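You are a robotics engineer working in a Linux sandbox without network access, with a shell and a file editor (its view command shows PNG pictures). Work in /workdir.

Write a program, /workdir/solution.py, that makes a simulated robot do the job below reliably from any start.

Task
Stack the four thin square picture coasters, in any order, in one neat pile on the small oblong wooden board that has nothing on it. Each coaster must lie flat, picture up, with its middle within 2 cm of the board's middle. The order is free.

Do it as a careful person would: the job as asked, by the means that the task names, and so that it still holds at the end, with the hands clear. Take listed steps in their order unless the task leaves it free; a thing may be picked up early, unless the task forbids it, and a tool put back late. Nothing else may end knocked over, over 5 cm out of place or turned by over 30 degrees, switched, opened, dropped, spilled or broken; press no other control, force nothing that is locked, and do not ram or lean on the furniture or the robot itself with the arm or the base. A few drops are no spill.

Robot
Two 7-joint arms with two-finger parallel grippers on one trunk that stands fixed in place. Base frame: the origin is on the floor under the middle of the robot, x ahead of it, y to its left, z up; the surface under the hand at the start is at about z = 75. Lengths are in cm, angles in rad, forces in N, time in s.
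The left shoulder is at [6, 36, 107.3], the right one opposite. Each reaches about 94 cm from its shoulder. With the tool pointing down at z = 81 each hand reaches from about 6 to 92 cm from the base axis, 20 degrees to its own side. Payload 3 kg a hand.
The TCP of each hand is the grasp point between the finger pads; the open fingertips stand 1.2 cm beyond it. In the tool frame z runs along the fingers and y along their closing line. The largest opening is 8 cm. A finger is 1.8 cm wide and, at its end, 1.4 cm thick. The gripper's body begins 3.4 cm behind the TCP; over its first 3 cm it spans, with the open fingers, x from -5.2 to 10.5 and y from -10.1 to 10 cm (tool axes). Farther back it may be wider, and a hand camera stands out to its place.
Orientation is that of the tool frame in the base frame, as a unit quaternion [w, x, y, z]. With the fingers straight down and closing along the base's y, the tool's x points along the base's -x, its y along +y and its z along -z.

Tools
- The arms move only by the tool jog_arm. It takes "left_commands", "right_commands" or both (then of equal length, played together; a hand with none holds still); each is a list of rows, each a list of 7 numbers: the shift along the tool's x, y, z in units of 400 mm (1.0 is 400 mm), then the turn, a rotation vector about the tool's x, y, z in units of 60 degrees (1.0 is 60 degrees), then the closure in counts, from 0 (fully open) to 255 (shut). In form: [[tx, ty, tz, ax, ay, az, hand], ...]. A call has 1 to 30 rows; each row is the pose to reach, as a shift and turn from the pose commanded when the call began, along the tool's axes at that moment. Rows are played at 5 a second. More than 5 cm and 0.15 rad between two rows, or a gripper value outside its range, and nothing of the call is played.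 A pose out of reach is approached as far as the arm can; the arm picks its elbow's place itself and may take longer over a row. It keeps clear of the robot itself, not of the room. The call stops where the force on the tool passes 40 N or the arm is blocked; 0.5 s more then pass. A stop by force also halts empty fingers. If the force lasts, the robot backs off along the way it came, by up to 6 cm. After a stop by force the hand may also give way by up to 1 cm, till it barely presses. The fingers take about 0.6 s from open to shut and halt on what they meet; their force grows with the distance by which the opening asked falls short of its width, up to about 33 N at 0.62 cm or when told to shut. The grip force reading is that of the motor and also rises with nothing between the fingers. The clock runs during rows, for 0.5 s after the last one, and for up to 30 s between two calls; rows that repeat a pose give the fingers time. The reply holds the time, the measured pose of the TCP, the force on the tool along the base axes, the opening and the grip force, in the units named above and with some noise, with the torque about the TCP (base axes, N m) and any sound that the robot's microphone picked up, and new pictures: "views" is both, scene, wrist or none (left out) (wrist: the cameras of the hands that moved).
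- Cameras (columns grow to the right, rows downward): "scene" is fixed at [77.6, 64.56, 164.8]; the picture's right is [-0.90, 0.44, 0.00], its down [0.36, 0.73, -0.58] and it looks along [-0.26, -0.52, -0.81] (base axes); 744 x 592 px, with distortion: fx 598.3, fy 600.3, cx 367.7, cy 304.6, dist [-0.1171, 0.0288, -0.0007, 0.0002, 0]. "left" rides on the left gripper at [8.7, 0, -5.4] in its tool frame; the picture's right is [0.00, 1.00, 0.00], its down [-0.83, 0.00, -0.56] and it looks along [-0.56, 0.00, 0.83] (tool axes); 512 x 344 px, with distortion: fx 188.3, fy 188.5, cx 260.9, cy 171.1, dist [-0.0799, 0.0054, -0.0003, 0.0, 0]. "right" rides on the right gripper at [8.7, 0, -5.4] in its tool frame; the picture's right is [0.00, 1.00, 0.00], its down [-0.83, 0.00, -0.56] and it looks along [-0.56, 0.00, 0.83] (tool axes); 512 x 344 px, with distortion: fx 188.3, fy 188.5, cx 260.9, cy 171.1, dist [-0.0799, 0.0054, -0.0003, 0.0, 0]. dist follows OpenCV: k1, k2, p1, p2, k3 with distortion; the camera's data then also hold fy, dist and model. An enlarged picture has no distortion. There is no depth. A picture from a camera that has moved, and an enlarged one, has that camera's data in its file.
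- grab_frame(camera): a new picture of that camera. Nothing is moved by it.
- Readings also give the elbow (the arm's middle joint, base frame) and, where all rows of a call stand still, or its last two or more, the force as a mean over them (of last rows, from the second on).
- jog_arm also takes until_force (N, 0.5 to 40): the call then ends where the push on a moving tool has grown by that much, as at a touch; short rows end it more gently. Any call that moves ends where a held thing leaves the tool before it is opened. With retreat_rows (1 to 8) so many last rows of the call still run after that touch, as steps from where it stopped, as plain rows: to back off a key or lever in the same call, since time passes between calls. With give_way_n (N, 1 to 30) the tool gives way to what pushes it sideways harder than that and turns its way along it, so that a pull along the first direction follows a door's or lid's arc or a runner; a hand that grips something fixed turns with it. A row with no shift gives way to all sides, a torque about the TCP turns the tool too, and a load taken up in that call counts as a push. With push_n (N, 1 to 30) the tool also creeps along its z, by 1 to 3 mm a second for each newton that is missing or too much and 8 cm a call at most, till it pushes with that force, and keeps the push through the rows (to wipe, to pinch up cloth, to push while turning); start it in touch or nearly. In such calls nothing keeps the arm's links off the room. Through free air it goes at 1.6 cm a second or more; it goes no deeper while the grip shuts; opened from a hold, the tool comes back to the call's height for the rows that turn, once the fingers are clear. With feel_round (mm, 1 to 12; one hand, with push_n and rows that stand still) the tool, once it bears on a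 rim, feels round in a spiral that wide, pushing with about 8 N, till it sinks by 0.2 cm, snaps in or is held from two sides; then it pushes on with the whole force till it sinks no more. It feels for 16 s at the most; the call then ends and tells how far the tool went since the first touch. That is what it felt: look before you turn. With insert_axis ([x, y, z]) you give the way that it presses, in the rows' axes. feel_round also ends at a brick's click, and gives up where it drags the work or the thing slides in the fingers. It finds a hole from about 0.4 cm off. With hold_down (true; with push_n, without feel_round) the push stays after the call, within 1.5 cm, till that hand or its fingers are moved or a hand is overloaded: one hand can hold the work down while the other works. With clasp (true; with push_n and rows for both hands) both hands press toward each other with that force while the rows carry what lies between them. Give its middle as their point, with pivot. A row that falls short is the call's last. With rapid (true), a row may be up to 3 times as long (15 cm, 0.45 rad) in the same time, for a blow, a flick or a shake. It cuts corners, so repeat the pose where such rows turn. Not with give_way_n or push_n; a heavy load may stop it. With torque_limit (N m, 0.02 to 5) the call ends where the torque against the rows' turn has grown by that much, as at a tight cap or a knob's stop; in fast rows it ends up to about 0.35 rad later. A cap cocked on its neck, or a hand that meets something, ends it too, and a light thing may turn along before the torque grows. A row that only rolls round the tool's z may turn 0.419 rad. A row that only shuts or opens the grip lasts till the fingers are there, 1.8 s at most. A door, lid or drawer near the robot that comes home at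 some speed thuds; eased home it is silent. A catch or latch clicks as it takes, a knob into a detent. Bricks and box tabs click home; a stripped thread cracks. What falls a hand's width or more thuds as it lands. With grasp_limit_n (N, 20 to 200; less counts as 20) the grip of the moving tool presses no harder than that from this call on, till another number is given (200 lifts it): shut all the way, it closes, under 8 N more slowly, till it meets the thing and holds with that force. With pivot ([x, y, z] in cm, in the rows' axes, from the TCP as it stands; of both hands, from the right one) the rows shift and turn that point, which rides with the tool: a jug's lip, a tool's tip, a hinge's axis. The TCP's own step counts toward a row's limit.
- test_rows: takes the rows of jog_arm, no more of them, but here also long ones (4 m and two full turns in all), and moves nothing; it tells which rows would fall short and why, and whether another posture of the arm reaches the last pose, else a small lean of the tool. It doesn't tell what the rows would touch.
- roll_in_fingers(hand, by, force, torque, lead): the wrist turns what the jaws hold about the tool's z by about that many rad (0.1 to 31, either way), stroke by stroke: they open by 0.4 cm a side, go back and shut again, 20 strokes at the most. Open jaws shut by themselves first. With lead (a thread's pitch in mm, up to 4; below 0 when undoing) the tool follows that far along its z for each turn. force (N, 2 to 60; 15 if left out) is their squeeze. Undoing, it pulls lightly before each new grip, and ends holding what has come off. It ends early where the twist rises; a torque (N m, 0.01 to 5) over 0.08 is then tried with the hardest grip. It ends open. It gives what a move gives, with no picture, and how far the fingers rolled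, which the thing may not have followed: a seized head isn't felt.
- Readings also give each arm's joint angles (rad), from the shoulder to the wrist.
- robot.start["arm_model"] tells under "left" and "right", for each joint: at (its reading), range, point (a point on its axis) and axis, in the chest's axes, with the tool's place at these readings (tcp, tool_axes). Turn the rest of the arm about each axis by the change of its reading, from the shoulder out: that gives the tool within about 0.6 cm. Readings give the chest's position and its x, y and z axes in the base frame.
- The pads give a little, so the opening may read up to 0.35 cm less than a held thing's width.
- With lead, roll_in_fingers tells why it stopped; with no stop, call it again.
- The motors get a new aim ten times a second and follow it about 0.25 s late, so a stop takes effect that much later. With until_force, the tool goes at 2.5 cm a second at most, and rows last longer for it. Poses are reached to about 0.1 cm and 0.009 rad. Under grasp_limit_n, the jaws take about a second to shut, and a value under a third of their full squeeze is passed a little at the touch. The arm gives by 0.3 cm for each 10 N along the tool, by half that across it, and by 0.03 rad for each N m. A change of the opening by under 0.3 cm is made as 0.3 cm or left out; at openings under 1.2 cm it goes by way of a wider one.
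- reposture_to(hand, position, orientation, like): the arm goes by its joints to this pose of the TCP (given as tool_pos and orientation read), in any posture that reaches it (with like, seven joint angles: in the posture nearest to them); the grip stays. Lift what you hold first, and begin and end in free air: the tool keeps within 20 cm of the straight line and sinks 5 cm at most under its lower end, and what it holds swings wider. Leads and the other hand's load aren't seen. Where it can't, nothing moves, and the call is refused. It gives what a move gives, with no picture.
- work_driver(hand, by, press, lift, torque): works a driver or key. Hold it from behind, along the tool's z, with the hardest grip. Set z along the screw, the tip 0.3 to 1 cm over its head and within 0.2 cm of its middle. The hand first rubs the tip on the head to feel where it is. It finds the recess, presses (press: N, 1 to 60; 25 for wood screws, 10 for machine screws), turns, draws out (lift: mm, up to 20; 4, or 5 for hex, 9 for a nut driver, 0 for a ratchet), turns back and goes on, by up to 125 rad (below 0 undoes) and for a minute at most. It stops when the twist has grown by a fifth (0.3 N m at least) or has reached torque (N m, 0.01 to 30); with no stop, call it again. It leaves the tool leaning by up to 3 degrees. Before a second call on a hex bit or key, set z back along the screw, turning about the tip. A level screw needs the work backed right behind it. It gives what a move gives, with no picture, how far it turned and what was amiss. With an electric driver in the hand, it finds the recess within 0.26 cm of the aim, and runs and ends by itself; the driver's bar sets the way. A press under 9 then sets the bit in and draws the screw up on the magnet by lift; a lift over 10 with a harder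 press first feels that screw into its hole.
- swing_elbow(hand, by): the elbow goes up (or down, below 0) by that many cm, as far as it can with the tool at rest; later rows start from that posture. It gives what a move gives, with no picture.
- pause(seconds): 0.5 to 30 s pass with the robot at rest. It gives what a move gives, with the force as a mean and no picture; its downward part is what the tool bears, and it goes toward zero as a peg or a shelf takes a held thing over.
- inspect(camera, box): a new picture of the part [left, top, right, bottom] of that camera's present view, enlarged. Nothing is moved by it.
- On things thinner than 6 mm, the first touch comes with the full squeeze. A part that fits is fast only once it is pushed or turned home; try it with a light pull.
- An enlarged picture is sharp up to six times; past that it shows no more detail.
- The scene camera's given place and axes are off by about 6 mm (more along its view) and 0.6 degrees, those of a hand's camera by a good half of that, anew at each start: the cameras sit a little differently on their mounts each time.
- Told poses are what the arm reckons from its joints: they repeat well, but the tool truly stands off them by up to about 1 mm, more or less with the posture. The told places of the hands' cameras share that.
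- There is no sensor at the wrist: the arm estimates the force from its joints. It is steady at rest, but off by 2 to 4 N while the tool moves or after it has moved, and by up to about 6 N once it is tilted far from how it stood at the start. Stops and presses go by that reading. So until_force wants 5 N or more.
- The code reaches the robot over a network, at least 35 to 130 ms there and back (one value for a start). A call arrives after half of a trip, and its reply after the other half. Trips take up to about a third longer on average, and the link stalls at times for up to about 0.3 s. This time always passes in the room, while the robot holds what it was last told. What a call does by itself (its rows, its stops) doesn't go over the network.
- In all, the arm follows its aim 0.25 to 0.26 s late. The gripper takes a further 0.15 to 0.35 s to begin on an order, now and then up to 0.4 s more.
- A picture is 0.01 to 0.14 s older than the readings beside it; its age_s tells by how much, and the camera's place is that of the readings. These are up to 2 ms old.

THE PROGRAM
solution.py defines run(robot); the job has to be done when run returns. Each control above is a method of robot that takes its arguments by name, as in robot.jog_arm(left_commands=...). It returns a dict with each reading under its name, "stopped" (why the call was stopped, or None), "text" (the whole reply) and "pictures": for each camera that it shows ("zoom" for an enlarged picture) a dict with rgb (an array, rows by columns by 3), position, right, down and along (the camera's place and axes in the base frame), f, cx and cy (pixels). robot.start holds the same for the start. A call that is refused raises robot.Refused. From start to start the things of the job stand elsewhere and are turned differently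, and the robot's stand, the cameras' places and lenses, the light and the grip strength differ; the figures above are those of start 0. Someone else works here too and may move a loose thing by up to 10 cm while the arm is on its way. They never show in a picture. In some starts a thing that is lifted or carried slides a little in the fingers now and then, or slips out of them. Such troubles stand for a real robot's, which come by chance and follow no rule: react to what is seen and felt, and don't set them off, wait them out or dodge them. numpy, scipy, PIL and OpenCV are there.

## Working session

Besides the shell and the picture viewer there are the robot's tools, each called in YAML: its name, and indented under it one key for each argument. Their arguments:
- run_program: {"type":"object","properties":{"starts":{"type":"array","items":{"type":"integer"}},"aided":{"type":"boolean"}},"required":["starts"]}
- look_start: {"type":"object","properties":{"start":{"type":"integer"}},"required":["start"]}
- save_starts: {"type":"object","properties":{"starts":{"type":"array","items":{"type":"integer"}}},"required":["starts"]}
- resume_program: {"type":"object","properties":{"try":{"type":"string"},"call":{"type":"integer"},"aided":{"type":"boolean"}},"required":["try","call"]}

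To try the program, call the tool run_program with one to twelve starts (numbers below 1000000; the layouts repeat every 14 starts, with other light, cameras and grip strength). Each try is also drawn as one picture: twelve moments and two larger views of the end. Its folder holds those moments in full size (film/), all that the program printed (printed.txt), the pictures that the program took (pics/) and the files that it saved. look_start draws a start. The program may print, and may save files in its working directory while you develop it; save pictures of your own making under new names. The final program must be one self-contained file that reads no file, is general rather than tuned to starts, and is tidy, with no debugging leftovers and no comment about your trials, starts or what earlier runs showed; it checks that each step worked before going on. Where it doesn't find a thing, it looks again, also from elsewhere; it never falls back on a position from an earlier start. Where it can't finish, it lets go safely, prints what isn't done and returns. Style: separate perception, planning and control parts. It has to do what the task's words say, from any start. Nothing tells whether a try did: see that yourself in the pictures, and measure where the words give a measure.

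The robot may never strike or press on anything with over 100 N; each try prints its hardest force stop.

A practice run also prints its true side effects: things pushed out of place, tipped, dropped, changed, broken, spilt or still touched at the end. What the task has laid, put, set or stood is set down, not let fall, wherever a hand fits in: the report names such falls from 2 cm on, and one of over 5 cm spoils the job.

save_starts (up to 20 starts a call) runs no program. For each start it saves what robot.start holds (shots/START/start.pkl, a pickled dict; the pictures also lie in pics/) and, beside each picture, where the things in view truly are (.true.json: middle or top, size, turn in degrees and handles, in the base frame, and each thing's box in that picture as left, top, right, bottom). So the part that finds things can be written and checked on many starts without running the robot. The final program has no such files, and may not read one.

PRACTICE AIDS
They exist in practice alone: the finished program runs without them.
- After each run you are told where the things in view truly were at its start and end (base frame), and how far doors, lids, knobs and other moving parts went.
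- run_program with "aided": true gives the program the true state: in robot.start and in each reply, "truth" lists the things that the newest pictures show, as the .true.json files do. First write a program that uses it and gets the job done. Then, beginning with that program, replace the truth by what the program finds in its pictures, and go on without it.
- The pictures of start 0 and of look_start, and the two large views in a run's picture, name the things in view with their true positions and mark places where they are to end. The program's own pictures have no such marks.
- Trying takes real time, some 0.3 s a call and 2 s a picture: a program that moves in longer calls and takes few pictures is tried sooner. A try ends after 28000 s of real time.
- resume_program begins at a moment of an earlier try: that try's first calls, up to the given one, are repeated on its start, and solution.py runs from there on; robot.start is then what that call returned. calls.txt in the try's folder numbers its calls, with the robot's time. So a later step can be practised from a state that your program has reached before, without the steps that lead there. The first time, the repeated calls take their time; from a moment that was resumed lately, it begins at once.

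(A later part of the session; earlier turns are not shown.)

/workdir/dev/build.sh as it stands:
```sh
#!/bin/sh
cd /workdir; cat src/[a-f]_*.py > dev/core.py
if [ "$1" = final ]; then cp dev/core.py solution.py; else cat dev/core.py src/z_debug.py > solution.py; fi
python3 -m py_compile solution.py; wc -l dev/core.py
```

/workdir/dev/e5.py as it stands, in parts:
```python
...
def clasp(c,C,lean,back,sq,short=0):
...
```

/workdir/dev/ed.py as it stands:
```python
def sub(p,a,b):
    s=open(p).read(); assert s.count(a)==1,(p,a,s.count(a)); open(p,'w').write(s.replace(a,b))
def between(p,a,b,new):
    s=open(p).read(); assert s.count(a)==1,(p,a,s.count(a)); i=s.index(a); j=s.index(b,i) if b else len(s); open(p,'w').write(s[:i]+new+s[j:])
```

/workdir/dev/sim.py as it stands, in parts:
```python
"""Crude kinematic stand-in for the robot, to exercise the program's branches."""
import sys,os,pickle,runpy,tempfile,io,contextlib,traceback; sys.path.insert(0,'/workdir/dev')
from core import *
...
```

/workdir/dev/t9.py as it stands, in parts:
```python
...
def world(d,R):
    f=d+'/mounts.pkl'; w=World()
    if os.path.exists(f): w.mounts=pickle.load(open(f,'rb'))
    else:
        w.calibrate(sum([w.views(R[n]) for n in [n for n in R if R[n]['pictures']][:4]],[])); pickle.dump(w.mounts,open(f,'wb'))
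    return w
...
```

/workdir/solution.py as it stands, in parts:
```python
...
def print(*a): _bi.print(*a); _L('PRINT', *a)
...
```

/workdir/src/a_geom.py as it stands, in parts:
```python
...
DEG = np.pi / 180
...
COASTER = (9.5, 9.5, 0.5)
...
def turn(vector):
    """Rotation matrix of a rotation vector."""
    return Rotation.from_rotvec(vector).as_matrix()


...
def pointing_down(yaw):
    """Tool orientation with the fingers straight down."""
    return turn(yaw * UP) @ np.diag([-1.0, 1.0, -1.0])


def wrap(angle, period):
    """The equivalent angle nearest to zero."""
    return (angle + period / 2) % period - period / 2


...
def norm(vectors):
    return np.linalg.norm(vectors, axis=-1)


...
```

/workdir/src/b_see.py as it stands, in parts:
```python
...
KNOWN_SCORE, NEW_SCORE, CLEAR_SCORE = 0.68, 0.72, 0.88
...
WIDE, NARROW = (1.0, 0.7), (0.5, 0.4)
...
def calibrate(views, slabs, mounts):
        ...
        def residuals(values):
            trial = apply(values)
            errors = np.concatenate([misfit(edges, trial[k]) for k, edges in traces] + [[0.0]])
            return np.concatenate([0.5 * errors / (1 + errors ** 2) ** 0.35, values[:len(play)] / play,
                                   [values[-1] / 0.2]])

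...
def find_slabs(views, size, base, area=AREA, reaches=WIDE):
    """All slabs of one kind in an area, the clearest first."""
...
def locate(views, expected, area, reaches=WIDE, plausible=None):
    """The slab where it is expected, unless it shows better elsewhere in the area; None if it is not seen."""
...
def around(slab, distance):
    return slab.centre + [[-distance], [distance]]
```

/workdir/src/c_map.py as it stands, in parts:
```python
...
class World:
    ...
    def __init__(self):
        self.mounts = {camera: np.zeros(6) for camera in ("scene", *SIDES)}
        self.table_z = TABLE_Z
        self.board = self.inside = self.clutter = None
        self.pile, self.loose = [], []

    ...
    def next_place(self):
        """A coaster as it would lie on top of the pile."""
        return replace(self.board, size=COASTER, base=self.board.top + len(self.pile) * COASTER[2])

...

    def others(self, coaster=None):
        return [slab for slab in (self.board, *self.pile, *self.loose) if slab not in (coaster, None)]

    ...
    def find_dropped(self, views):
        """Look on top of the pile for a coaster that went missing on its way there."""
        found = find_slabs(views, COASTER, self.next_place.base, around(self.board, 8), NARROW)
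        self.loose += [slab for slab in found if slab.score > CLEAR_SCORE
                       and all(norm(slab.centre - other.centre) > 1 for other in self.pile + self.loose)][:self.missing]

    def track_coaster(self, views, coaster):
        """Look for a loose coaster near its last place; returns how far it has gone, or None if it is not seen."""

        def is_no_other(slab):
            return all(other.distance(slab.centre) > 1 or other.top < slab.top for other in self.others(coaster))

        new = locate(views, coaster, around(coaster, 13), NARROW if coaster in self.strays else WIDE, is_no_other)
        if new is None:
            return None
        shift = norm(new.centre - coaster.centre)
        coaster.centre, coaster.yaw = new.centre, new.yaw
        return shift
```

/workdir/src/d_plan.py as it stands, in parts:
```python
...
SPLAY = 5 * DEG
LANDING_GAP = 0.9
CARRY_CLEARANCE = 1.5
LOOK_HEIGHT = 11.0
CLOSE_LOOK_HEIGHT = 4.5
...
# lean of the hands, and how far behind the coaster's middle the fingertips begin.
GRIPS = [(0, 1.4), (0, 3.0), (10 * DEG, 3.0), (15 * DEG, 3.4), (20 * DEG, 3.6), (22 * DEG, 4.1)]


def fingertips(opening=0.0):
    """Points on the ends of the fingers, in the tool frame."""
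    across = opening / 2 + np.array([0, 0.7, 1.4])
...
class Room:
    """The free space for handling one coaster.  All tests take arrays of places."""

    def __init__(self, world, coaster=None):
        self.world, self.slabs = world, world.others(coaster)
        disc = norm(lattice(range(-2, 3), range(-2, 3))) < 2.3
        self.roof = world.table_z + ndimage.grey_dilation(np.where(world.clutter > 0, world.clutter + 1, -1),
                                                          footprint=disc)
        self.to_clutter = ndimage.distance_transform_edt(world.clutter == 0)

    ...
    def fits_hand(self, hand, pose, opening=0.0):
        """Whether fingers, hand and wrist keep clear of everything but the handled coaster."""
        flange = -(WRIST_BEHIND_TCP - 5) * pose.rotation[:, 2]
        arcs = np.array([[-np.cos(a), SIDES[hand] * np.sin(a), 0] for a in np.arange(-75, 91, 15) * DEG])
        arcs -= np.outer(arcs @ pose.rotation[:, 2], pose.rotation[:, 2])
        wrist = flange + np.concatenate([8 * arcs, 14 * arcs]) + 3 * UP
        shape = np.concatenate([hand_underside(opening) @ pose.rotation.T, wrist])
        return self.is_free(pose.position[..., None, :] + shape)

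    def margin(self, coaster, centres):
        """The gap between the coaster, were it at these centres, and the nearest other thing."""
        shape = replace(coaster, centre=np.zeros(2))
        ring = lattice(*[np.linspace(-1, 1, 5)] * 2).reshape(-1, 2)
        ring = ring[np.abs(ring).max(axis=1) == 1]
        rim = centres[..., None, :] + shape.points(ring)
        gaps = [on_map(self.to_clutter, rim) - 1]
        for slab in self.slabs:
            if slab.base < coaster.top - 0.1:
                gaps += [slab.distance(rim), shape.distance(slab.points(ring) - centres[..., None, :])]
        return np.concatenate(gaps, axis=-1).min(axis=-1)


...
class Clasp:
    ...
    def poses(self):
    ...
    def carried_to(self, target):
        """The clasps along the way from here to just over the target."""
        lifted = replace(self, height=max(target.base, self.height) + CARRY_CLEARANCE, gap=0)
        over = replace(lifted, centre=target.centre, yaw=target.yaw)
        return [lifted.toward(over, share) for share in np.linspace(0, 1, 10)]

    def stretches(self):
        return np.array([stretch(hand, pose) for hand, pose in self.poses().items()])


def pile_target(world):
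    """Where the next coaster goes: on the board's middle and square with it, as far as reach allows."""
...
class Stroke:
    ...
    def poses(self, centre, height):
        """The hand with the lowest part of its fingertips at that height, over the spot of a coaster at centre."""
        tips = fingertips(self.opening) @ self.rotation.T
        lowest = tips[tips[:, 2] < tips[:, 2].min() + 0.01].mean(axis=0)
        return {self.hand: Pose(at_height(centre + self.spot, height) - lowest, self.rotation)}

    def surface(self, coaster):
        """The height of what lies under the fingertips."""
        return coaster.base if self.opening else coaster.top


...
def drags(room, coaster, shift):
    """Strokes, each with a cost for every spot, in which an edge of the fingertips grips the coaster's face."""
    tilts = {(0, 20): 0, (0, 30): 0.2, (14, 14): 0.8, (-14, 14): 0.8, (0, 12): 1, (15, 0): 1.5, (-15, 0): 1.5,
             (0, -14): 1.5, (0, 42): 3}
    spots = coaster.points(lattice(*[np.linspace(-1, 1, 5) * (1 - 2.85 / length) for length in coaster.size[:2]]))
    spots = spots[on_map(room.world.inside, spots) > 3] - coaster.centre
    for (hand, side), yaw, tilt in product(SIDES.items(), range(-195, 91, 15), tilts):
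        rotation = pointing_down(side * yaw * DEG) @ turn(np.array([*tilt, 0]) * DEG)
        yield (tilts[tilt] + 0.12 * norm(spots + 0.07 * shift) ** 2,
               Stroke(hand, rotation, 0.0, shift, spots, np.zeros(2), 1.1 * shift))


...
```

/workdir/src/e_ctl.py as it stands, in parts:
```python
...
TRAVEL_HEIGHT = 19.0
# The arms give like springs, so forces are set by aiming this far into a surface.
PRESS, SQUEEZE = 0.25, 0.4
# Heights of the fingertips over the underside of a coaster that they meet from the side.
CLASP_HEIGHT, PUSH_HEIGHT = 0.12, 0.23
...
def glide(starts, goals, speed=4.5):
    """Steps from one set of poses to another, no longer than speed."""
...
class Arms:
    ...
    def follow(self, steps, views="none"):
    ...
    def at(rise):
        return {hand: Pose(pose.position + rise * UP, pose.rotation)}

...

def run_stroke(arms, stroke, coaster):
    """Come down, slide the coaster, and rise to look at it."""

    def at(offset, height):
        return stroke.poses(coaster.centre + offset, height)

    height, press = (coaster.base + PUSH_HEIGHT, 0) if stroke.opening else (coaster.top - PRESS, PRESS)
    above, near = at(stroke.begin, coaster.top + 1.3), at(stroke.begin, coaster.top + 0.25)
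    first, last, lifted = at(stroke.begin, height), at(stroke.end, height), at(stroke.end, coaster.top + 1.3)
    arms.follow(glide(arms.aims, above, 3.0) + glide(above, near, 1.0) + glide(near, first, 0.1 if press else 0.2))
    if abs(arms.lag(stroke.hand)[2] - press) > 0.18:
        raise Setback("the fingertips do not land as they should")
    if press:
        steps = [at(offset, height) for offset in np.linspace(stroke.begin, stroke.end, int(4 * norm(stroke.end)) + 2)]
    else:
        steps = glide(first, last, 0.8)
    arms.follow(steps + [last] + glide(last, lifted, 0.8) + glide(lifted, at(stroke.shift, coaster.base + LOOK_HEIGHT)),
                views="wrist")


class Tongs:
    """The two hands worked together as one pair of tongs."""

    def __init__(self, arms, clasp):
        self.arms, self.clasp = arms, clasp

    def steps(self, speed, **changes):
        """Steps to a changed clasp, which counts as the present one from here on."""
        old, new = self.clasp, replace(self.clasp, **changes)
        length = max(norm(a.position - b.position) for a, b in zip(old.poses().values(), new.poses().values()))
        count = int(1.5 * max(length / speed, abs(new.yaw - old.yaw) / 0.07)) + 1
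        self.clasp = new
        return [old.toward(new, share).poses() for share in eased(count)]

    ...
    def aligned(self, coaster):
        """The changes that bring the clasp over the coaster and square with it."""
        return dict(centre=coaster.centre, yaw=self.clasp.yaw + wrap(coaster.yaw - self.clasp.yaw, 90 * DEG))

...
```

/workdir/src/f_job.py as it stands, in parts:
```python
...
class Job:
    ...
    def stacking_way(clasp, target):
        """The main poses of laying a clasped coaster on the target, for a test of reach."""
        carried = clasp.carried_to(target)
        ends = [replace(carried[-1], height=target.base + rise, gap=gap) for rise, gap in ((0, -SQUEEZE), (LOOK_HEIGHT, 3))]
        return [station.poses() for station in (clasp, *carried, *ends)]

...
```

```bash
cd /workdir && export OMP_NUM_THREADS=1 && sh dev/build.sh && grep -n "42" src/d_plan.py && sed -i 's/(0, 42): 3}/(0, 42): -3}/' solution.py && grep -n "42)" solution.py
```

```text
1349 dev/core.py
278:             (0, -14): 1.5, (0, 42): 3}
855:             (0, -14): 1.5, (0, 42): -3}
```

run_program:
  starts: [103,109,104,127]

```text
start 103: the program ran to its end; ended at 284 s after 87 calls; force stops 0; side effects: none; picture: runs/021_start103/film.png
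truly, at the start (base frame, cm): coaster middle [63.4, -27.3, 75.2], turned 159.0 degrees; fruit board middle [59.4, -1.4, 75.6], turned 16.0 degrees; coaster middle [52.3, 18.4, 75.2], turned -8.0 degrees; coaster middle [86.8, -17.6, 75.2], turned 77.0 degrees; coaster middle [87.4, 6.3, 75.2], turned 118.0 degrees; table sponge middle [78.5, -32.0, 76.7]; lid middle [92.0, -29.0, 84.9], turned -100.0 degrees
truly, at the end (base frame, cm): coaster middle [59.4, -1.6, 76.9], turned -163.0 degrees; fruit board middle [59.4, -1.4, 75.6], turned 16.0 degrees; coaster middle [59.4, -1.6, 76.4], turned 16.0 degrees; coaster middle [59.6, -1.5, 77.9], turned 108.0 degrees; coaster middle [59.7, -1.6, 77.4], turned 106.0 degrees; table sponge middle [78.5, -32.0, 76.7]; cream jug middle [82.6, -52.2, 81.0], turned 150.0 degrees; lid middle [92.0, -29.0, 84.9], turned -100.0 degrees; apple middle [82.2, 59.4, 78.9], turned 132.0 degrees; orange middle [88.4, 52.1, 79.2], turned 134.0 degrees; damson jam jar middle [92.0, -29.0, 80.1], turned -100.0 degrees; speckled bowl middle [88.2, 57.5, 79.1], turned 90.0 degrees; shell dish middle [94.0, -41.0, 76.5], turned 90.0 degrees
4 of 4 coasters are stacked on the board.

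start 109: the program ran to its end; ended at 270 s after 86 calls; force stops 0; side effects: none; picture: runs/021_start109/film.png
truly, at the start (base frame, cm): coaster middle [53.9, -9.7, 75.2], turned -170.0 degrees; fruit board middle [59.1, 11.3, 75.6], turned -56.0 degrees; coaster middle [46.0, 43.4, 75.2], turned -13.0 degrees; coaster middle [68.7, -9.0, 75.2], turned -85.0 degrees; coaster middle [91.3, 29.1, 75.2], turned 29.0 degrees; lid middle [87.0, -29.0, 84.9], turned -100.0 degrees; table sponge middle [73.5, -32.0, 76.7]; damson jam jar middle [87.0, -29.0, 80.1], turned -100.0 degrees; orange middle [83.4, 52.1, 79.2], turned 134.0 degrees; apple middle [77.2, 59.4, 78.9], turned 132.0 degrees; shell dish middle [89.0, -41.0, 76.5], turned 90.0 degrees; walnut middle [101.2, -27.7, 76.3], turned -17.0 degrees; speckled bowl middle [83.2, 57.5, 79.1], turned 90.0 degrees; cream jug middle [77.6, -52.2, 81.0], turned 150.0 degrees
truly, at the end (base frame, cm): coaster middle [59.0, 11.1, 76.4], turned -146.0 degrees; fruit board middle [59.1, 11.3, 75.6], turned -56.0 degrees; coaster middle [59.1, 11.3, 77.9], turned 35.0 degrees; coaster middle [59.0, 11.1, 76.9], turned -56.0 degrees; coaster middle [59.1, 11.1, 77.4], turned 33.0 degrees; table sponge middle [73.5, -32.0, 76.7]; lid middle [87.0, -29.0, 84.9], turned -100.0 degrees; cream jug middle [77.6, -52.2, 81.0], turned 150.0 degrees; orange middle [83.4, 52.1, 79.2], turned 134.0 degrees; damson jam jar middle [87.0, -29.0, 80.1], turned -100.0 degrees; apple middle [77.2, 59.4, 78.9], turned 132.0 degrees; speckled bowl middle [83.2, 57.5, 79.1], turned 90.0 degrees; shell dish middle [89.0, -41.0, 76.5], turned 90.0 degrees; clementine middle [87.9, 56.9, 78.2], turned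 129.0 degrees
Setback: a coaster is not seen where it is expected
4 of 4 coasters are stacked on the board.

start 104: the program ran to its end; ended at 273 s after 88 calls; force stops 0; side effects: none; picture: runs/021_start104/film.png
truly, at the start (base frame, cm): coaster middle [46.8, -29.7, 75.2], turned -28.0 degrees; fruit board middle [51.9, 1.9, 75.6], turned 178.0 degrees; coaster middle [51.8, 40.8, 75.2], turned 166.0 degrees; coaster middle [63.4, -41.2, 75.2], turned -100.0 degrees; coaster middle [88.0, 20.3, 75.2], turned 135.0 degrees; table sponge middle [73.5, -42.0, 76.7]; lid middle [87.0, -39.0, 84.9], turned -100.0 degrees; damson jam jar middle [87.0, -39.0, 80.1], turned -100.0 degrees
truly, at the end (base frame, cm): coaster middle [51.8, 1.8, 76.4], turned -2.0 degrees; fruit board middle [51.9, 1.9, 75.6], turned 178.0 degrees; coaster middle [51.8, 1.8, 76.9], turned 178.0 degrees; coaster middle [51.7, 1.8, 77.4], turned -92.0 degrees; coaster middle [51.7, 1.8, 77.9], turned 178.0 degrees; table sponge middle [73.5, -42.0, 76.7]; apple middle [77.2, 49.5, 78.9], turned 132.0 degrees; lid middle [87.0, -39.0, 84.9], turned -100.0 degrees; orange middle [83.3, 42.1, 79.2], turned 134.0 degrees; speckled bowl middle [83.2, 47.5, 79.1], turned 90.0 degrees; damson jam jar middle [87.0, -39.0, 80.1], turned -100.0 degrees; clementine middle [87.9, 47.0, 78.2], turned 129.0 degrees; cream jug middle [77.6, -62.2, 81.0], turned 150.0 degrees; lemon middle [87.8, 53.6, 78.5], turned 124.0 degrees; shell dish middle [89.0, -51.0, 76.5], turned 90.0 degrees
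Setback: a coaster lies 2.3 cm from where it is expected
4 of 4 coasters are stacked on the board.

start 127: the program ran to its end; ended at 222 s after 75 calls; force stops 0; side effects: none; picture: runs/021_start127/film.png
truly, at the start (base frame, cm): coaster middle [48.0, -16.4, 75.2], turned 69.0 degrees; fruit board middle [82.4, -5.8, 75.6], turned -11.0 degrees; coaster middle [56.1, 20.5, 75.2], turned 168.0 degrees; coaster middle [80.2, -24.7, 75.2], turned -20.0 degrees; coaster middle [53.9, -1.4, 75.2], turned 85.0 degrees; table sponge middle [68.5, -47.0, 76.7]; lid middle [82.0, -44.0, 84.9], turned -100.0 degrees; damson jam jar middle [82.0, -44.0, 80.1], turned -100.0 degrees; orange middle [78.4, 37.1, 79.2], turned 134.0 degrees; apple middle [72.2, 44.4, 78.9], turned 132.0 degrees; speckled bowl middle [78.2, 42.5, 79.1], turned 90.0 degrees
truly, at the end (base frame, cm): coaster middle [82.3, -6.0, 77.4], turned 78.0 degrees; fruit board middle [82.4, -5.8, 75.6], turned -11.0 degrees; coaster middle [82.3, -6.0, 76.9], turned 168.0 degrees; coaster middle [82.2, -6.1, 77.9], turned -13.0 degrees; coaster middle [82.3, -6.0, 76.4], turned 78.0 degrees; apple middle [72.2, 44.4, 78.9], turned 132.0 degrees; lid middle [82.0, -44.0, 84.9], turned -100.0 degrees; table sponge middle [68.5, -47.0, 76.7]; orange middle [78.4, 37.1, 79.2], turned 134.0 degrees; speckled bowl middle [78.2, 42.5, 79.1], turned 90.0 degrees; damson jam jar middle [82.0, -44.0, 80.1], turned -100.0 degrees; clementine middle [82.9, 41.9, 78.2], turned 129.0 degrees; lemon middle [82.8, 48.6, 78.5], turned 124.0 degrees; cream jug middle [72.6, -67.2, 81.0], turned 150.0 degrees; shell dish middle [84.0, -56.0, 76.5], turned 90.0 degrees
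4 of 4 coasters are stacked on the board.
```

```bash
cd /workdir && for s in 103 109 104 127; do grep -v "track_\|find_slabs" runs/021_start$s/log.txt | grep -A3 "SLIDE.*Drag" | sed 's/ z75.00//g' | cut -c1-150 | awk 'NR%5==1||NR%5==4'; done; grep -h "NOTE\|REFUSED" runs/021_start*/log.txt | cut -c1-200; grep -v "track_" runs/021_start109/log.txt | grep -B6 -A4 "PRINT Setback" | sed 's/\[9.50 9.50 0.50\]//; s/ z75.00//g' | cut -c1-190
```

```text
[ 31  97.8] SLIDE S([87.15  6.  ] 28 s0.98) Drag(left [-180.    0.  -42.] spot [0. 0.] shift [-14.31   7.16])
[ 37 127.2]   locate 1 views S([72.88 13.31] 28 s0.98)    -> S([77.21 11.1 ] 28 s0.96) 
[ 39 130.4]   locate 1 views S([77.21 11.1 ] 28 s0.98)    -> S([77.21 11.03] 28 s0.93) 
--
[ 63 206.5]   locate 1 views S([ 86.59 -17.88] -14 s0.96)    -> S([ 86.61 -17.71] -14 s0.94) 
[ 69 228.8] SLIDE S([82.19 -6.14] -15 s0.96) Drag(right [195.    10.87 -40.57] spot [0. 0.] shift [-4.  8.])
[ 71 234.6]   locate 1 views S([82.16 -6.1 ] -15 s0.96)    -> S([82.2  -6.11] -15 s0.94) 
[ 36 110.8] SLIDE S([91.2  29.17] 29 s0.97) Drag(left [-165.     10.87  -40.57] spot [-0.81  1.45] shift [ -6.97 -14.4 ])
[ 42 139.4]   locate 1 views S([84.17 14.7 ] 29 s0.97)    -> None 
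[ 48 144.8] SLIDE S([ 63.54 -41.38] -10 s0.92) Drag(right [135.  -29.7 -29.7] spot [-0.29 -1.64] shift [-6. 14.])
[ 54 173.3]   locate 1 views S([ 57.47 -27.22] -10 s0.92)    -> S([ 57.27 -26.36] -11 s0.92) 
[ 68 207.6] SLIDE S([88.05 20.08] 44 s0.98) Drag(left [-150.     21.    -36.37] spot [0. 0.] shift [-14.31  -7.16])
[ 74 236.4]   locate 1 views S([73.73 12.96] 45 s0.98)    -> S([73.16 12.76] -45 s0.92) 
[ 57 165.4] SLIDE S([ 80.24 -24.9 ] -20 s0.94) Drag(right [120.   -36.37 -21.  ] spot [0. 0.] shift [-11.   4.])
[ 63 189.4]   locate 1 views S([ 69.39 -20.85] -21 s0.94)    -> S([ 68.99 -20.65] -21 s0.95) 
[ 36 110.8] SLIDE S([91.2  29.17] 29 s0.97) Drag(left [-165.     10.87  -40.57] spot [-0.81  1.45] shift [ -6.97 -14.4 ])
[ 37 117.2]   locate 1 views S([91.2  29.17] 29 s0.97)    -> S([91.11 29.11] 28 s0.94) 
[ 38 118.6]   locate 1 views S([91.11 29.11] 28 s0.97)    -> S([91.13 29.1 ] 29 s0.94) 
[ 42 139.4]   find_slabs 1 views  75.00   -> [] 
[ 42 139.4]   locate 1 views S([84.17 14.7 ] 29 s0.97)    -> None 
[ 42 139.4]   slide raised a coaster is not seen where it is expected 
[ 42 139.4] PRINT Setback: a coaster is not seen where it is expected
[ 43 144.6]   locate 3 views S([59.07 11.12] -56 s0.99)    -> S([59.01 11.12] -56 s0.97) 
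[ 43 144.6]   find_slabs 3 views  75.00 -> [S([45.95 43.48] -13 s0.98) S([78.7  16.01] 30 s0.95) S([ 77.56 -61.15] -20 s0.78)] 
[ 43 144.6]   update 3 views -> False board S([59.07 11.12] -56 s0.99) loose [S([45.95 43.48] -13 s0.98) S([78.7  16.01] 30 s0.95)] pile [S([59.07 11.01] 35 z76.20 s0.97) S([59.35 11.01] 33 
[ 44 144.6] SLIDE S([78.7  16.01] 30 s0.95) Push(left [-92.18   0.    -0.  ] spot [0. 0.] shift [ -2. -14.])
```

```bash
cd /workdir && sed -i 's/(0, 42): 3}/(0, 42): 5}/' src/d_plan.py && sh dev/build.sh final && awk 'length>118{print FILENAME":"FNR": "length": "$0}' src/[a-f]_*.py; python3 -m pyflakes solution.py 2>&1 | head; sed -n '/^@dataclass$/,$p' src/d_plan.py | sed -n '/^class Stroke/,/^def coaster_steps/p'; sed -n '/def fetch_board/,$p' src/f_job.py
```

```text
1349 dev/core.py
src/c_map.py:122: 119:         new = locate(views, old, around(old, 13), WIDE, lambda board: abs(wrap(board.yaw - old.yaw, np.pi)) < 60 * DEG)
src/c_map.py:153: 120:                        and all(norm(slab.centre - other.centre) > 1 for other in self.pile + self.loose)][:self.missing]
src/d_plan.py:113: 120:             rotation = turn(-side * SPLAY * ahead) @ turn(-self.lean * left) @ pointing_down(self.yaw - side * 90 * DEG)
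src/d_plan.py:291: 119:     heights = np.array([coaster.base + CLOSE_LOOK_HEIGHT, *[stroke.surface(coaster)] * 12, coaster.base + LOOK_HEIGHT])
src/e_ctl.py:21: 119:     return {hand: Pose(np.array([x, side * y, z], float), pointing_down(-side * yaw * DEG) @ turn([0, pitch * DEG, 0]))
src/e_ctl.py:161: 119:         steps = [at(offset, height) for offset in np.linspace(stroke.begin, stroke.end, int(4 * norm(stroke.end)) + 2)]
src/e_ctl.py:164: 120:     arms.follow(steps + [last] + glide(last, lifted, 0.8) + glide(lifted, at(stroke.shift, coaster.base + LOOK_HEIGHT)),
src/e_ctl.py:191: 124:                          + self.steps(1.0, height=coaster.top + 0.25) + self.steps(0.2, height=coaster.base + CLASP_HEIGHT))
src/f_job.py:92: 121:         arms.follow(tongs.steps(3.0, height=coaster.base + CLOSE_LOOK_HEIGHT, gap=LANDING_GAP, **tongs.aligned(coaster)),
src/f_job.py:142: 124:         ends = [replace(carried[-1], height=target.base + rise, gap=gap) for rise, gap in ((0, -SQUEEZE), (LOOK_HEIGHT, 3))]
python3.13: No module named pyflakes
class Stroke:
    """A straight move of one hand that slides a coaster by shift.

    Open fingers push the coaster from behind; shut ones press on it and drag it.  The hand
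    looks from over a spot of the coaster, and its fingers go from spot + begin to spot + end.
    """

    hand: str
    rotation: np.ndarray
    opening: float
    shift: np.ndarray
    spot: np.ndarray
    begin: np.ndarray
    end: np.ndarray

    def poses(self, centre, height):
        """The hand with the lowest part of its fingertips at that height, over the spot of a coaster at centre."""
        tips = fingertips(self.opening) @ self.rotation.T
        lowest = tips[tips[:, 2] < tips[:, 2].min() + 0.01].mean(axis=0)
        return {self.hand: Pose(at_height(centre + self.spot, height) - lowest, self.rotation)}

    def surface(self, coaster):
        """The height of what lies under the fingertips."""
        return coaster.base if self.opening else coaster.top


def pushes(room, coaster, shift):
    """Strokes, each with a cost, that have a finger on either side of the line through the coaster's middle."""
    ahead = shift / norm(shift)
    across = 0.6 * PUSH_OPENING * np.array([-ahead[1], ahead[0]])
    backward = -np.arange(0, 14, 0.1)[:, None] * ahead

    def behind(offsets, gap):
        """The least move back that takes points on the coaster that far out of it."""
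        return backward[np.argmax(coaster.distance(coaster.centre + offsets + backward[:, None]).min(axis=1) > gap)]

    chord = 2 * across + behind(across, 0) - behind(-across, 0)
    for hand, sense in product(SIDES, (1, -1)):
        rotation = pointing_down(np.arctan2(-sense * chord[0], sense * chord[1]))
        tips = (fingertips(PUSH_OPENING) @ rotation.T)[:, :2]
        yield 0, Stroke(hand, rotation, PUSH_OPENING, shift, np.zeros((1, 2)),
                        behind(tips, LANDING_GAP), shift + behind(tips, 0))


def drags(room, coaster, shift):
    """Strokes, each with a cost for every spot, in which an edge of the fingertips grips the coaster's face."""
    tilts = {(0, 20): 0, (0, 30): 0.2, (14, 14): 0.8, (-14, 14): 0.8, (0, 12): 1, (15, 0): 1.5, (-15, 0): 1.5,
             (0, -14): 1.5, (0, 42): 5}
    spots = coaster.points(lattice(*[np.linspace(-1, 1, 5) * (1 - 2.85 / length) for length in coaster.size[:2]]))
    spots = spots[on_map(room.world.inside, spots) > 3] - coaster.centre
    for (hand, side), yaw, tilt in product(SIDES.items(), range(-195, 91, 15), tilts):
        rotation = pointing_down(side * yaw * DEG) @ turn(np.array([*tilt, 0]) * DEG)
        yield (tilts[tilt] + 0.12 * norm(spots + 0.07 * shift) ** 2,
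               Stroke(hand, rotation, 0.0, shift, spots, np.zeros(2), 1.1 * shift))


def effort(room, coaster, stroke, aim):
    """How awkward a stroke is at each of its spots; infinite where the hand has no room or no reach."""
    side = SIDES[stroke.hand]
    places = coaster.centre + np.array([(0, 0), *np.linspace(stroke.begin, stroke.end, 12), stroke.shift])
    heights = np.array([coaster.base + CLOSE_LOOK_HEIGHT, *[stroke.surface(coaster)] * 12, coaster.base + LOOK_HEIGHT])
    yaw = side * yaw_and_tilt(stroke.hand, stroke.rotation)[0] / DEG
    if (side * places[:, 1] < -10).any() or not -196 < yaw < 91:
        return np.inf
    pose = stroke.poses(places[:, None], heights[:, None])[stroke.hand]
    reach = stretch(stroke.hand, pose)
    good = room.fits_hand(stroke.hand, pose, stroke.opening) & (reach > FOLDED) & (reach < FULL_STRETCH - 0.7)
    cost = 0.5 * norm(turn_between(aim.rotation, stroke.rotation)) + max(yaw, 0) / 45
    return np.where(good.all(axis=0), cost + 0.3 * np.maximum(reach.max(axis=0) - 66, 0), np.inf)


def stroke_plans(room, coaster, shift, aims):
    """Ways for one hand to slide the coaster by that shift, or a part of it; the handiest first."""
    for kind, longest in (pushes, 30), (pushes, 12), (drags, 16), (pushes, 4), (drags, 4):
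        plans = []
        for costs, stroke in kind(room, coaster, shift * min(1, longest / norm(shift))):
            costs = costs + effort(room, coaster, stroke, aims[stroke.hand])
            if np.isfinite(costs).any():
                plans.append((costs.min(), replace(stroke, spot=stroke.spot[costs.argmin()])))
        yield from [stroke for _, stroke in sorted(plans, key=lambda plan: plan[0])[:12]]


def coaster_steps(world, target, aims):
    def fetch_board(self, board, stroke):
        """Slide the board toward the hands, after it has been moved out of their reach."""
        self.arms.openings[stroke.hand] = stroke.opening
        self.arms.travel(stroke.poses(board.centre, board.base + LOOK_HEIGHT))
        run_stroke(self.arms, stroke, board)
        self.look_again()
        if self.world.board is board:
            raise Setback("the board has not come nearer")

    def pick_up(self, coaster, clasp):
        """Come down on both sides of the coaster and clasp it; returns the tongs that hold it."""
        arms, world = self.arms, self.world
        tongs = Tongs(arms, replace(clasp, height=coaster.base + LOOK_HEIGHT, gap=3))
        arms.openings = dict.fromkeys(SIDES, 0.0)
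        arms.travel(tongs.clasp.poses(), views="wrist")
        self.check_place(coaster)
        arms.follow(tongs.steps(3.0, height=coaster.base + CLOSE_LOOK_HEIGHT, gap=LANDING_GAP, **tongs.aligned(coaster)),
                    views="wrist")
        self.check_place(coaster, may_be_hidden=self.repeating)
        if not arms.can_follow(self.stacking_way(clasp, pile_target(world))):
            raise Setback("the arms could not carry the coaster in their present posture")
        tongs.land(coaster)
        world.loose.remove(coaster)
        self.carrying = True
        tongs.close()
        return tongs

    def bring_to_pile(self, tongs):
        """Carry the coaster to the board's middle, wherever that is now; returns its place there, or None."""
        world = self.world
        target = pile_target(world)
        for _ in range(4):
            tongs.carry(target, target.base + CARRY_CLEARANCE)
            shift = world.track_board(self.seen(), target)
            if shift == 0 or (shift is None and world.board is self.hidden_board):
                return target
            target = pile_target(world)
            if not (shift and target and has_room(Room(world), tongs.clasp.carried_to(target))
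                    and self.arms.can_follow(self.stacking_way(tongs.clasp, target))):
                break
        return None

    def stack(self, coaster, clasp):
        """Lay the coaster on the pile, or back in its place if that cannot be done."""
        world = self.world
        tongs = self.pick_up(coaster, clasp)
        coaster.yaw = tongs.clasp.yaw
        target = self.bring_to_pile(tongs)
        if target is None:
            tongs.carry(coaster, world.next_place.base + CARRY_CLEARANCE)
        tongs.release()
        self.carrying = False
        if target is None:
            world.loose.append(coaster)
            self.hidden_board, self.survey_due = world.board, True
            raise Setback("the board is not seen where it was")
        world.pile.append(target)
        if not world.track_pile(self.seen()):
            self.survey_due = not world.strays
            raise Setback("the coaster is not seen on the middle of the board")
        self.look_again()

    @staticmethod
    def stacking_way(clasp, target):
        """The main poses of laying a clasped coaster on the target, for a test of reach."""
        carried = clasp.carried_to(target)
        ends = [replace(carried[-1], height=target.base + rise, gap=gap) for rise, gap in ((0, -SQUEEZE), (LOOK_HEIGHT, 3))]
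        return [station.poses() for station in (clasp, *carried, *ends)]

    def is_in_reach(self, coaster, plan):
        """Bring to rest the hands that the plan wants there, and test its poses from that posture."""
        arms, is_clasp = self.arms, isinstance(plan, Clasp)
        away = [hand for hand in SIDES
                if (is_clasp or hand != plan.hand) and norm(arms.aims[hand].position - REST[hand].position) > 1]
        if away:
            arms.rest(away)
        if is_clasp:
            hover = replace(plan, height=plan.height + LOOK_HEIGHT, gap=3)
            return arms.can_follow(arms.way_to(hover.poses()) + self.stacking_way(plan, pile_target(self.world)))
        start, over, down = arms.way_to(plan.poses(coaster.centre, coaster.base))
        ends = [plan.poses(coaster.centre + offset, coaster.base) for offset in (plan.begin, plan.end)]
        return arms.can_follow([start, *glide(start, over)[3::4], over, down, *ends])

    def step(self):
        """Do the best step that has not been tried in vain; tells whether there was one."""
        for slab, plan in next_steps(self.world, self.arms.aims):
            if isinstance(plan, Clasp):
                act, manner = self.stack, (plan.lean, plan.back)
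            else:
                act = self.fetch_board if slab is self.world.board else self.slide
                manner = plan.hand, plan.opening, *np.rint(2 * plan.rotation[:, 0])
            attempt = len(self.world.pile), *np.rint(slab.centre / 3), manner
            if self.attempts[attempt] < MOST_ATTEMPTS and self.is_in_reach(slab, plan):
                self.repeating = self.attempts[attempt] > 0
                self.attempts[attempt] += 1
                act(slab, plan)
                return True
        return False

    def advance(self):
        """Do what is due next; tells whether anything is left to try."""
        may_survey = self.surveys < MOST_SURVEYS
        if self.look_due:
            self.look_again()
        elif self.survey_due and may_survey:
            self.survey()
        elif len(self.world.pile) == COASTER_COUNT:
            return False
        elif not self.step():
            self.survey_due = True
            return may_survey
        return True

    def run(self):
        for _ in range(MOST_STEPS):
            try:
                if self.setbacks == MOST_SETBACKS or not self.advance():
                    break
            except (Setback, self.robot.Refused) as setback:
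                print("Setback:", setback)
                self.setbacks += 1
                self.look_due = True
        with suppress(Setback, self.robot.Refused):
            self.arms.let_go()
            self.arms.rest()
        self.report()

    def report(self):
        world = self.world
        print("%d of %d coasters are stacked on the board." % (len(world.pile), COASTER_COUNT))
        if pile_target(world) is None and len(world.pile) < COASTER_COUNT:
            print("Not done: the board is %s." % ("out of reach" if world.board else "not found"))
        for coaster in world.loose:
            print("Not done: the coaster at x = %.0f, y = %.0f." % tuple(coaster.centre))
        if world.missing:
            print("Not done: %d not found." % world.missing)


def run(robot):
    Job(robot).run()
```

```bash
cd /workdir && export OMP_NUM_THREADS=1 && rm -rf src_v3c && cp -r src src_v3c && cat > /tmp/e7.py <<'EOF'
import sys,re; sys.path.insert(0,'/workdir/dev')
from ed import *
A='/workdir/src/a_geom.py'; C='/workdir/src/c_map.py'; D='/workdir/src/d_plan.py'; E='/workdir/src/e_ctl.py'; F='/workdir/src/f_job.py'; B='/workdir/src/b_see.py'
def rename(p,a,b):
    s=open(p).read(); i=s.index(a); j=s.index(b,i); open(p,'w').write(s[:i]+re.sub(r'\bcoaster\b','slab',s[i:j])+s[j:])
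rename(D,'class Stroke','def coaster_steps'); rename(E,'def run_stroke','class Tongs'); rename(F,'    def is_in_reach','    def step')
sub(C,'''        new = locate(views, old, around(old, 13), WIDE, lambda board: abs(wrap(board.yaw - old.yaw, np.pi)) < 60 * DEG)
''','''        new = locate(views, old, around(old, 13),
                     plausible=lambda board: abs(wrap(board.yaw - old.yaw, np.pi)) < 60 * DEG)
''')
between(C,'        found = find_slabs(views, COASTER, self.next_place.base','    def track_coaster','''        for slab in find_slabs(views, COASTER, self.next_place.base, around(self.board, 8), NARROW):
            is_new = all(norm(slab.centre - other.centre) > 1 for other in self.pile + self.loose)
            if self.missing and is_new and slab.score > CLEAR_SCORE:
                self.loose.append(slab)

''')
sub(D,'''            rotation = turn(-side * SPLAY * ahead) @ turn(-self.lean * left) @ pointing_down(self.yaw - side * 90 * DEG)
''','''            upright = pointing_down(self.yaw - side * 90 * DEG)
            rotation = turn(-side * SPLAY * ahead) @ turn(-self.lean * left) @ upright
''')
sub(D,'''    tilts = {(0, 20): 0, (0, 30): 0.2, (14, 14): 0.8, (-14, 14): 0.8, (0, 12): 1, (15, 0): 1.5, (-15, 0): 1.5,
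             (0, -14): 1.5, (0, 42): 5}
''','')
sub(D,'range(-195, 91, 15), tilts)','range(-195, 91, 15), DRAG_TILTS)'); sub(D,'yield (tilts[tilt]','yield (DRAG_TILTS[tilt]')
sub(D,'''(22 * DEG, 4.1)]
''','''(22 * DEG, 4.1)]
# Tilts for a drag, in degrees about the tool's x and y, each with a cost.
DRAG_TILTS = {(0, 20): 0, (0, 30): 0.2, (14, 14): 0.8, (-14, 14): 0.8, (0, 12): 1,
              (15, 0): 1.5, (-15, 0): 1.5, (0, -14): 1.5, (0, 42): 5}
''')
sub(D,'''    def stretches(self):''','''    def stacking_way(self, target):
        """The main poses of laying the clasped coaster on the target, for a test of reach."""
        carried = self.carried_to(target)
        laid = replace(carried[-1], height=target.base, gap=-SQUEEZE)
        risen = replace(laid, height=target.base + LOOK_HEIGHT, gap=LOOK_GAP)
        return [clasp.poses() for clasp in (self, *carried, laid, risen)]

    def stretches(self):''')
sub(D,'LANDING_GAP = 0.9\n','LOOK_GAP, LANDING_GAP = 3.0, 0.9\n# The arms give like springs, so forces are set by aiming this far into a surface.\nPRESS, SQUEEZE = 0.25, 0.4\n')
sub(E,'''# The arms give like springs, so forces are set by aiming this far into a surface.
PRESS, SQUEEZE = 0.25, 0.4
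''','')
between(F,'    @staticmethod','    def is_in_reach','')
sub(F,'self.stacking_way(clasp, pile_target(world))','clasp.stacking_way(pile_target(world))')
sub(F,'self.stacking_way(tongs.clasp, target)','tongs.clasp.stacking_way(target)')
sub(F,'self.stacking_way(plan, pile_target(self.world))','plan.stacking_way(pile_target(self.world))')
for p in (E,F):
    s=open(p).read(); open(p,'w').write(s.replace('gap=3)','gap=LOOK_GAP)'))
sub(E,'''                         + self.steps(1.0, height=coaster.top + 0.25) + self.steps(0.2, height=coaster.base + CLASP_HEIGHT))''','''                         + self.steps(1.0, height=coaster.top + 0.25)
                         + self.steps(0.2, height=coaster.base + CLASP_HEIGHT))''')
sub(E,'''    arms.follow(steps + [last] + glide(last, lifted, 0.8) + glide(lifted, at(stroke.shift, slab.base + LOOK_HEIGHT)),
                views="wrist")''','''    looking = at(stroke.shift, slab.base + LOOK_HEIGHT)
    arms.follow(steps + [last] + glide(last, lifted, 0.8) + glide(lifted, looking), views="wrist")''')
sub(F,'''        arms.follow(tongs.steps(3.0, height=coaster.base + CLOSE_LOOK_HEIGHT, gap=LANDING_GAP, **tongs.aligned(coaster)),
                    views="wrist")''','''        nearer = tongs.steps(3.0, height=coaster.base + CLOSE_LOOK_HEIGHT, gap=LANDING_GAP, **tongs.aligned(coaster))
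        arms.follow(nearer, views="wrist")''')
sub(F,'''            print("Not done: %d not found." % world.missing)''','''            print("Not done: %d coaster(s) not found." % world.missing)''')
sub(D,'"""The free space for handling one coaster.','"""The free space for handling one slab.')
sub(D,'''    def __init__(self, world, coaster=None):
        self.world, self.slabs = world, world.others(coaster)''','''    def __init__(self, world, handled=None):
        self.world, self.slabs = world, world.others(handled)''')
sub(D,'everything but the handled coaster','everything but the handled slab')
sub(D,'''    def margin(self, coaster, centres):
        """The gap between the coaster, were it at these centres, and the nearest other thing."""
        shape = replace(coaster, centre''','''    def margin(self, handled, centres):
        """The gap between the handled slab, were it at these centres, and the nearest thing beside it."""
        shape = replace(handled, centre''')
sub(D,'slab.base < coaster.top - 0.1','slab.base < handled.top - 0.1')
sub(C,'''    def others(self, coaster=None):
        return [slab for slab in (self.board, *self.pile, *self.loose) if slab not in (coaster, None)]''','''    def others(self, left_out=None):
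        return [slab for slab in (self.board, *self.pile, *self.loose) if slab not in (left_out, None)]''')
EOF
python3 /tmp/e7.py && sh dev/build.sh && python3 dev/sim.py plain lateoff board droptable && sh dev/build.sh final && awk 'length>120' solution.py; python3 - <<'EOF'
import ast,re
s=open('/workdir/solution.py').read(); t=ast.parse(s)
names={n.name for n in ast.walk(t) if isinstance(n,(ast.FunctionDef,ast.ClassDef))}|{n.id for n in ast.walk(t) if isinstance(n,ast.Name)}|{a.asname or a.name for n in ast.walk(t) if isinstance(n,(ast.Import,ast.ImportFrom)) for a in n.names}
print('used once:',[n for n in names if len(re.findall(r'\b'+n+r'\b',s))<2 and n not in dir(__builtins__)])
print(re.findall(r'.*(?:open\(|pickle|truth|trial |start \d|debug).*',s))
EOF
```

```text
1354 dev/core.py
plain: OK calls 52 | 4 of 4 coasters are stacked on the board. | 
lateoff: OK calls 70 | SB: the coaster is not seen on the middle of the board | 4 of 4 coasters are stacked on the board. | 
board: OK calls 54 | 4 of 4 coasters are stacked on the board. | 
droptable: OK calls 59 | SB: there is nothing between the hands | 4 of 4 coasters are stacked on the board. | 
1354 dev/core.py
used once: []
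['            trial = apply(values)']
```

```bash
cd /workdir && sed -i 's/trial = apply(values)/shifted = apply(values)/; s/trial\[k\]/shifted[k]/' src/b_see.py && sh dev/build.sh && rm -rf src_v4 && cp -r src src_v4
```

```text
1354 dev/core.py
```

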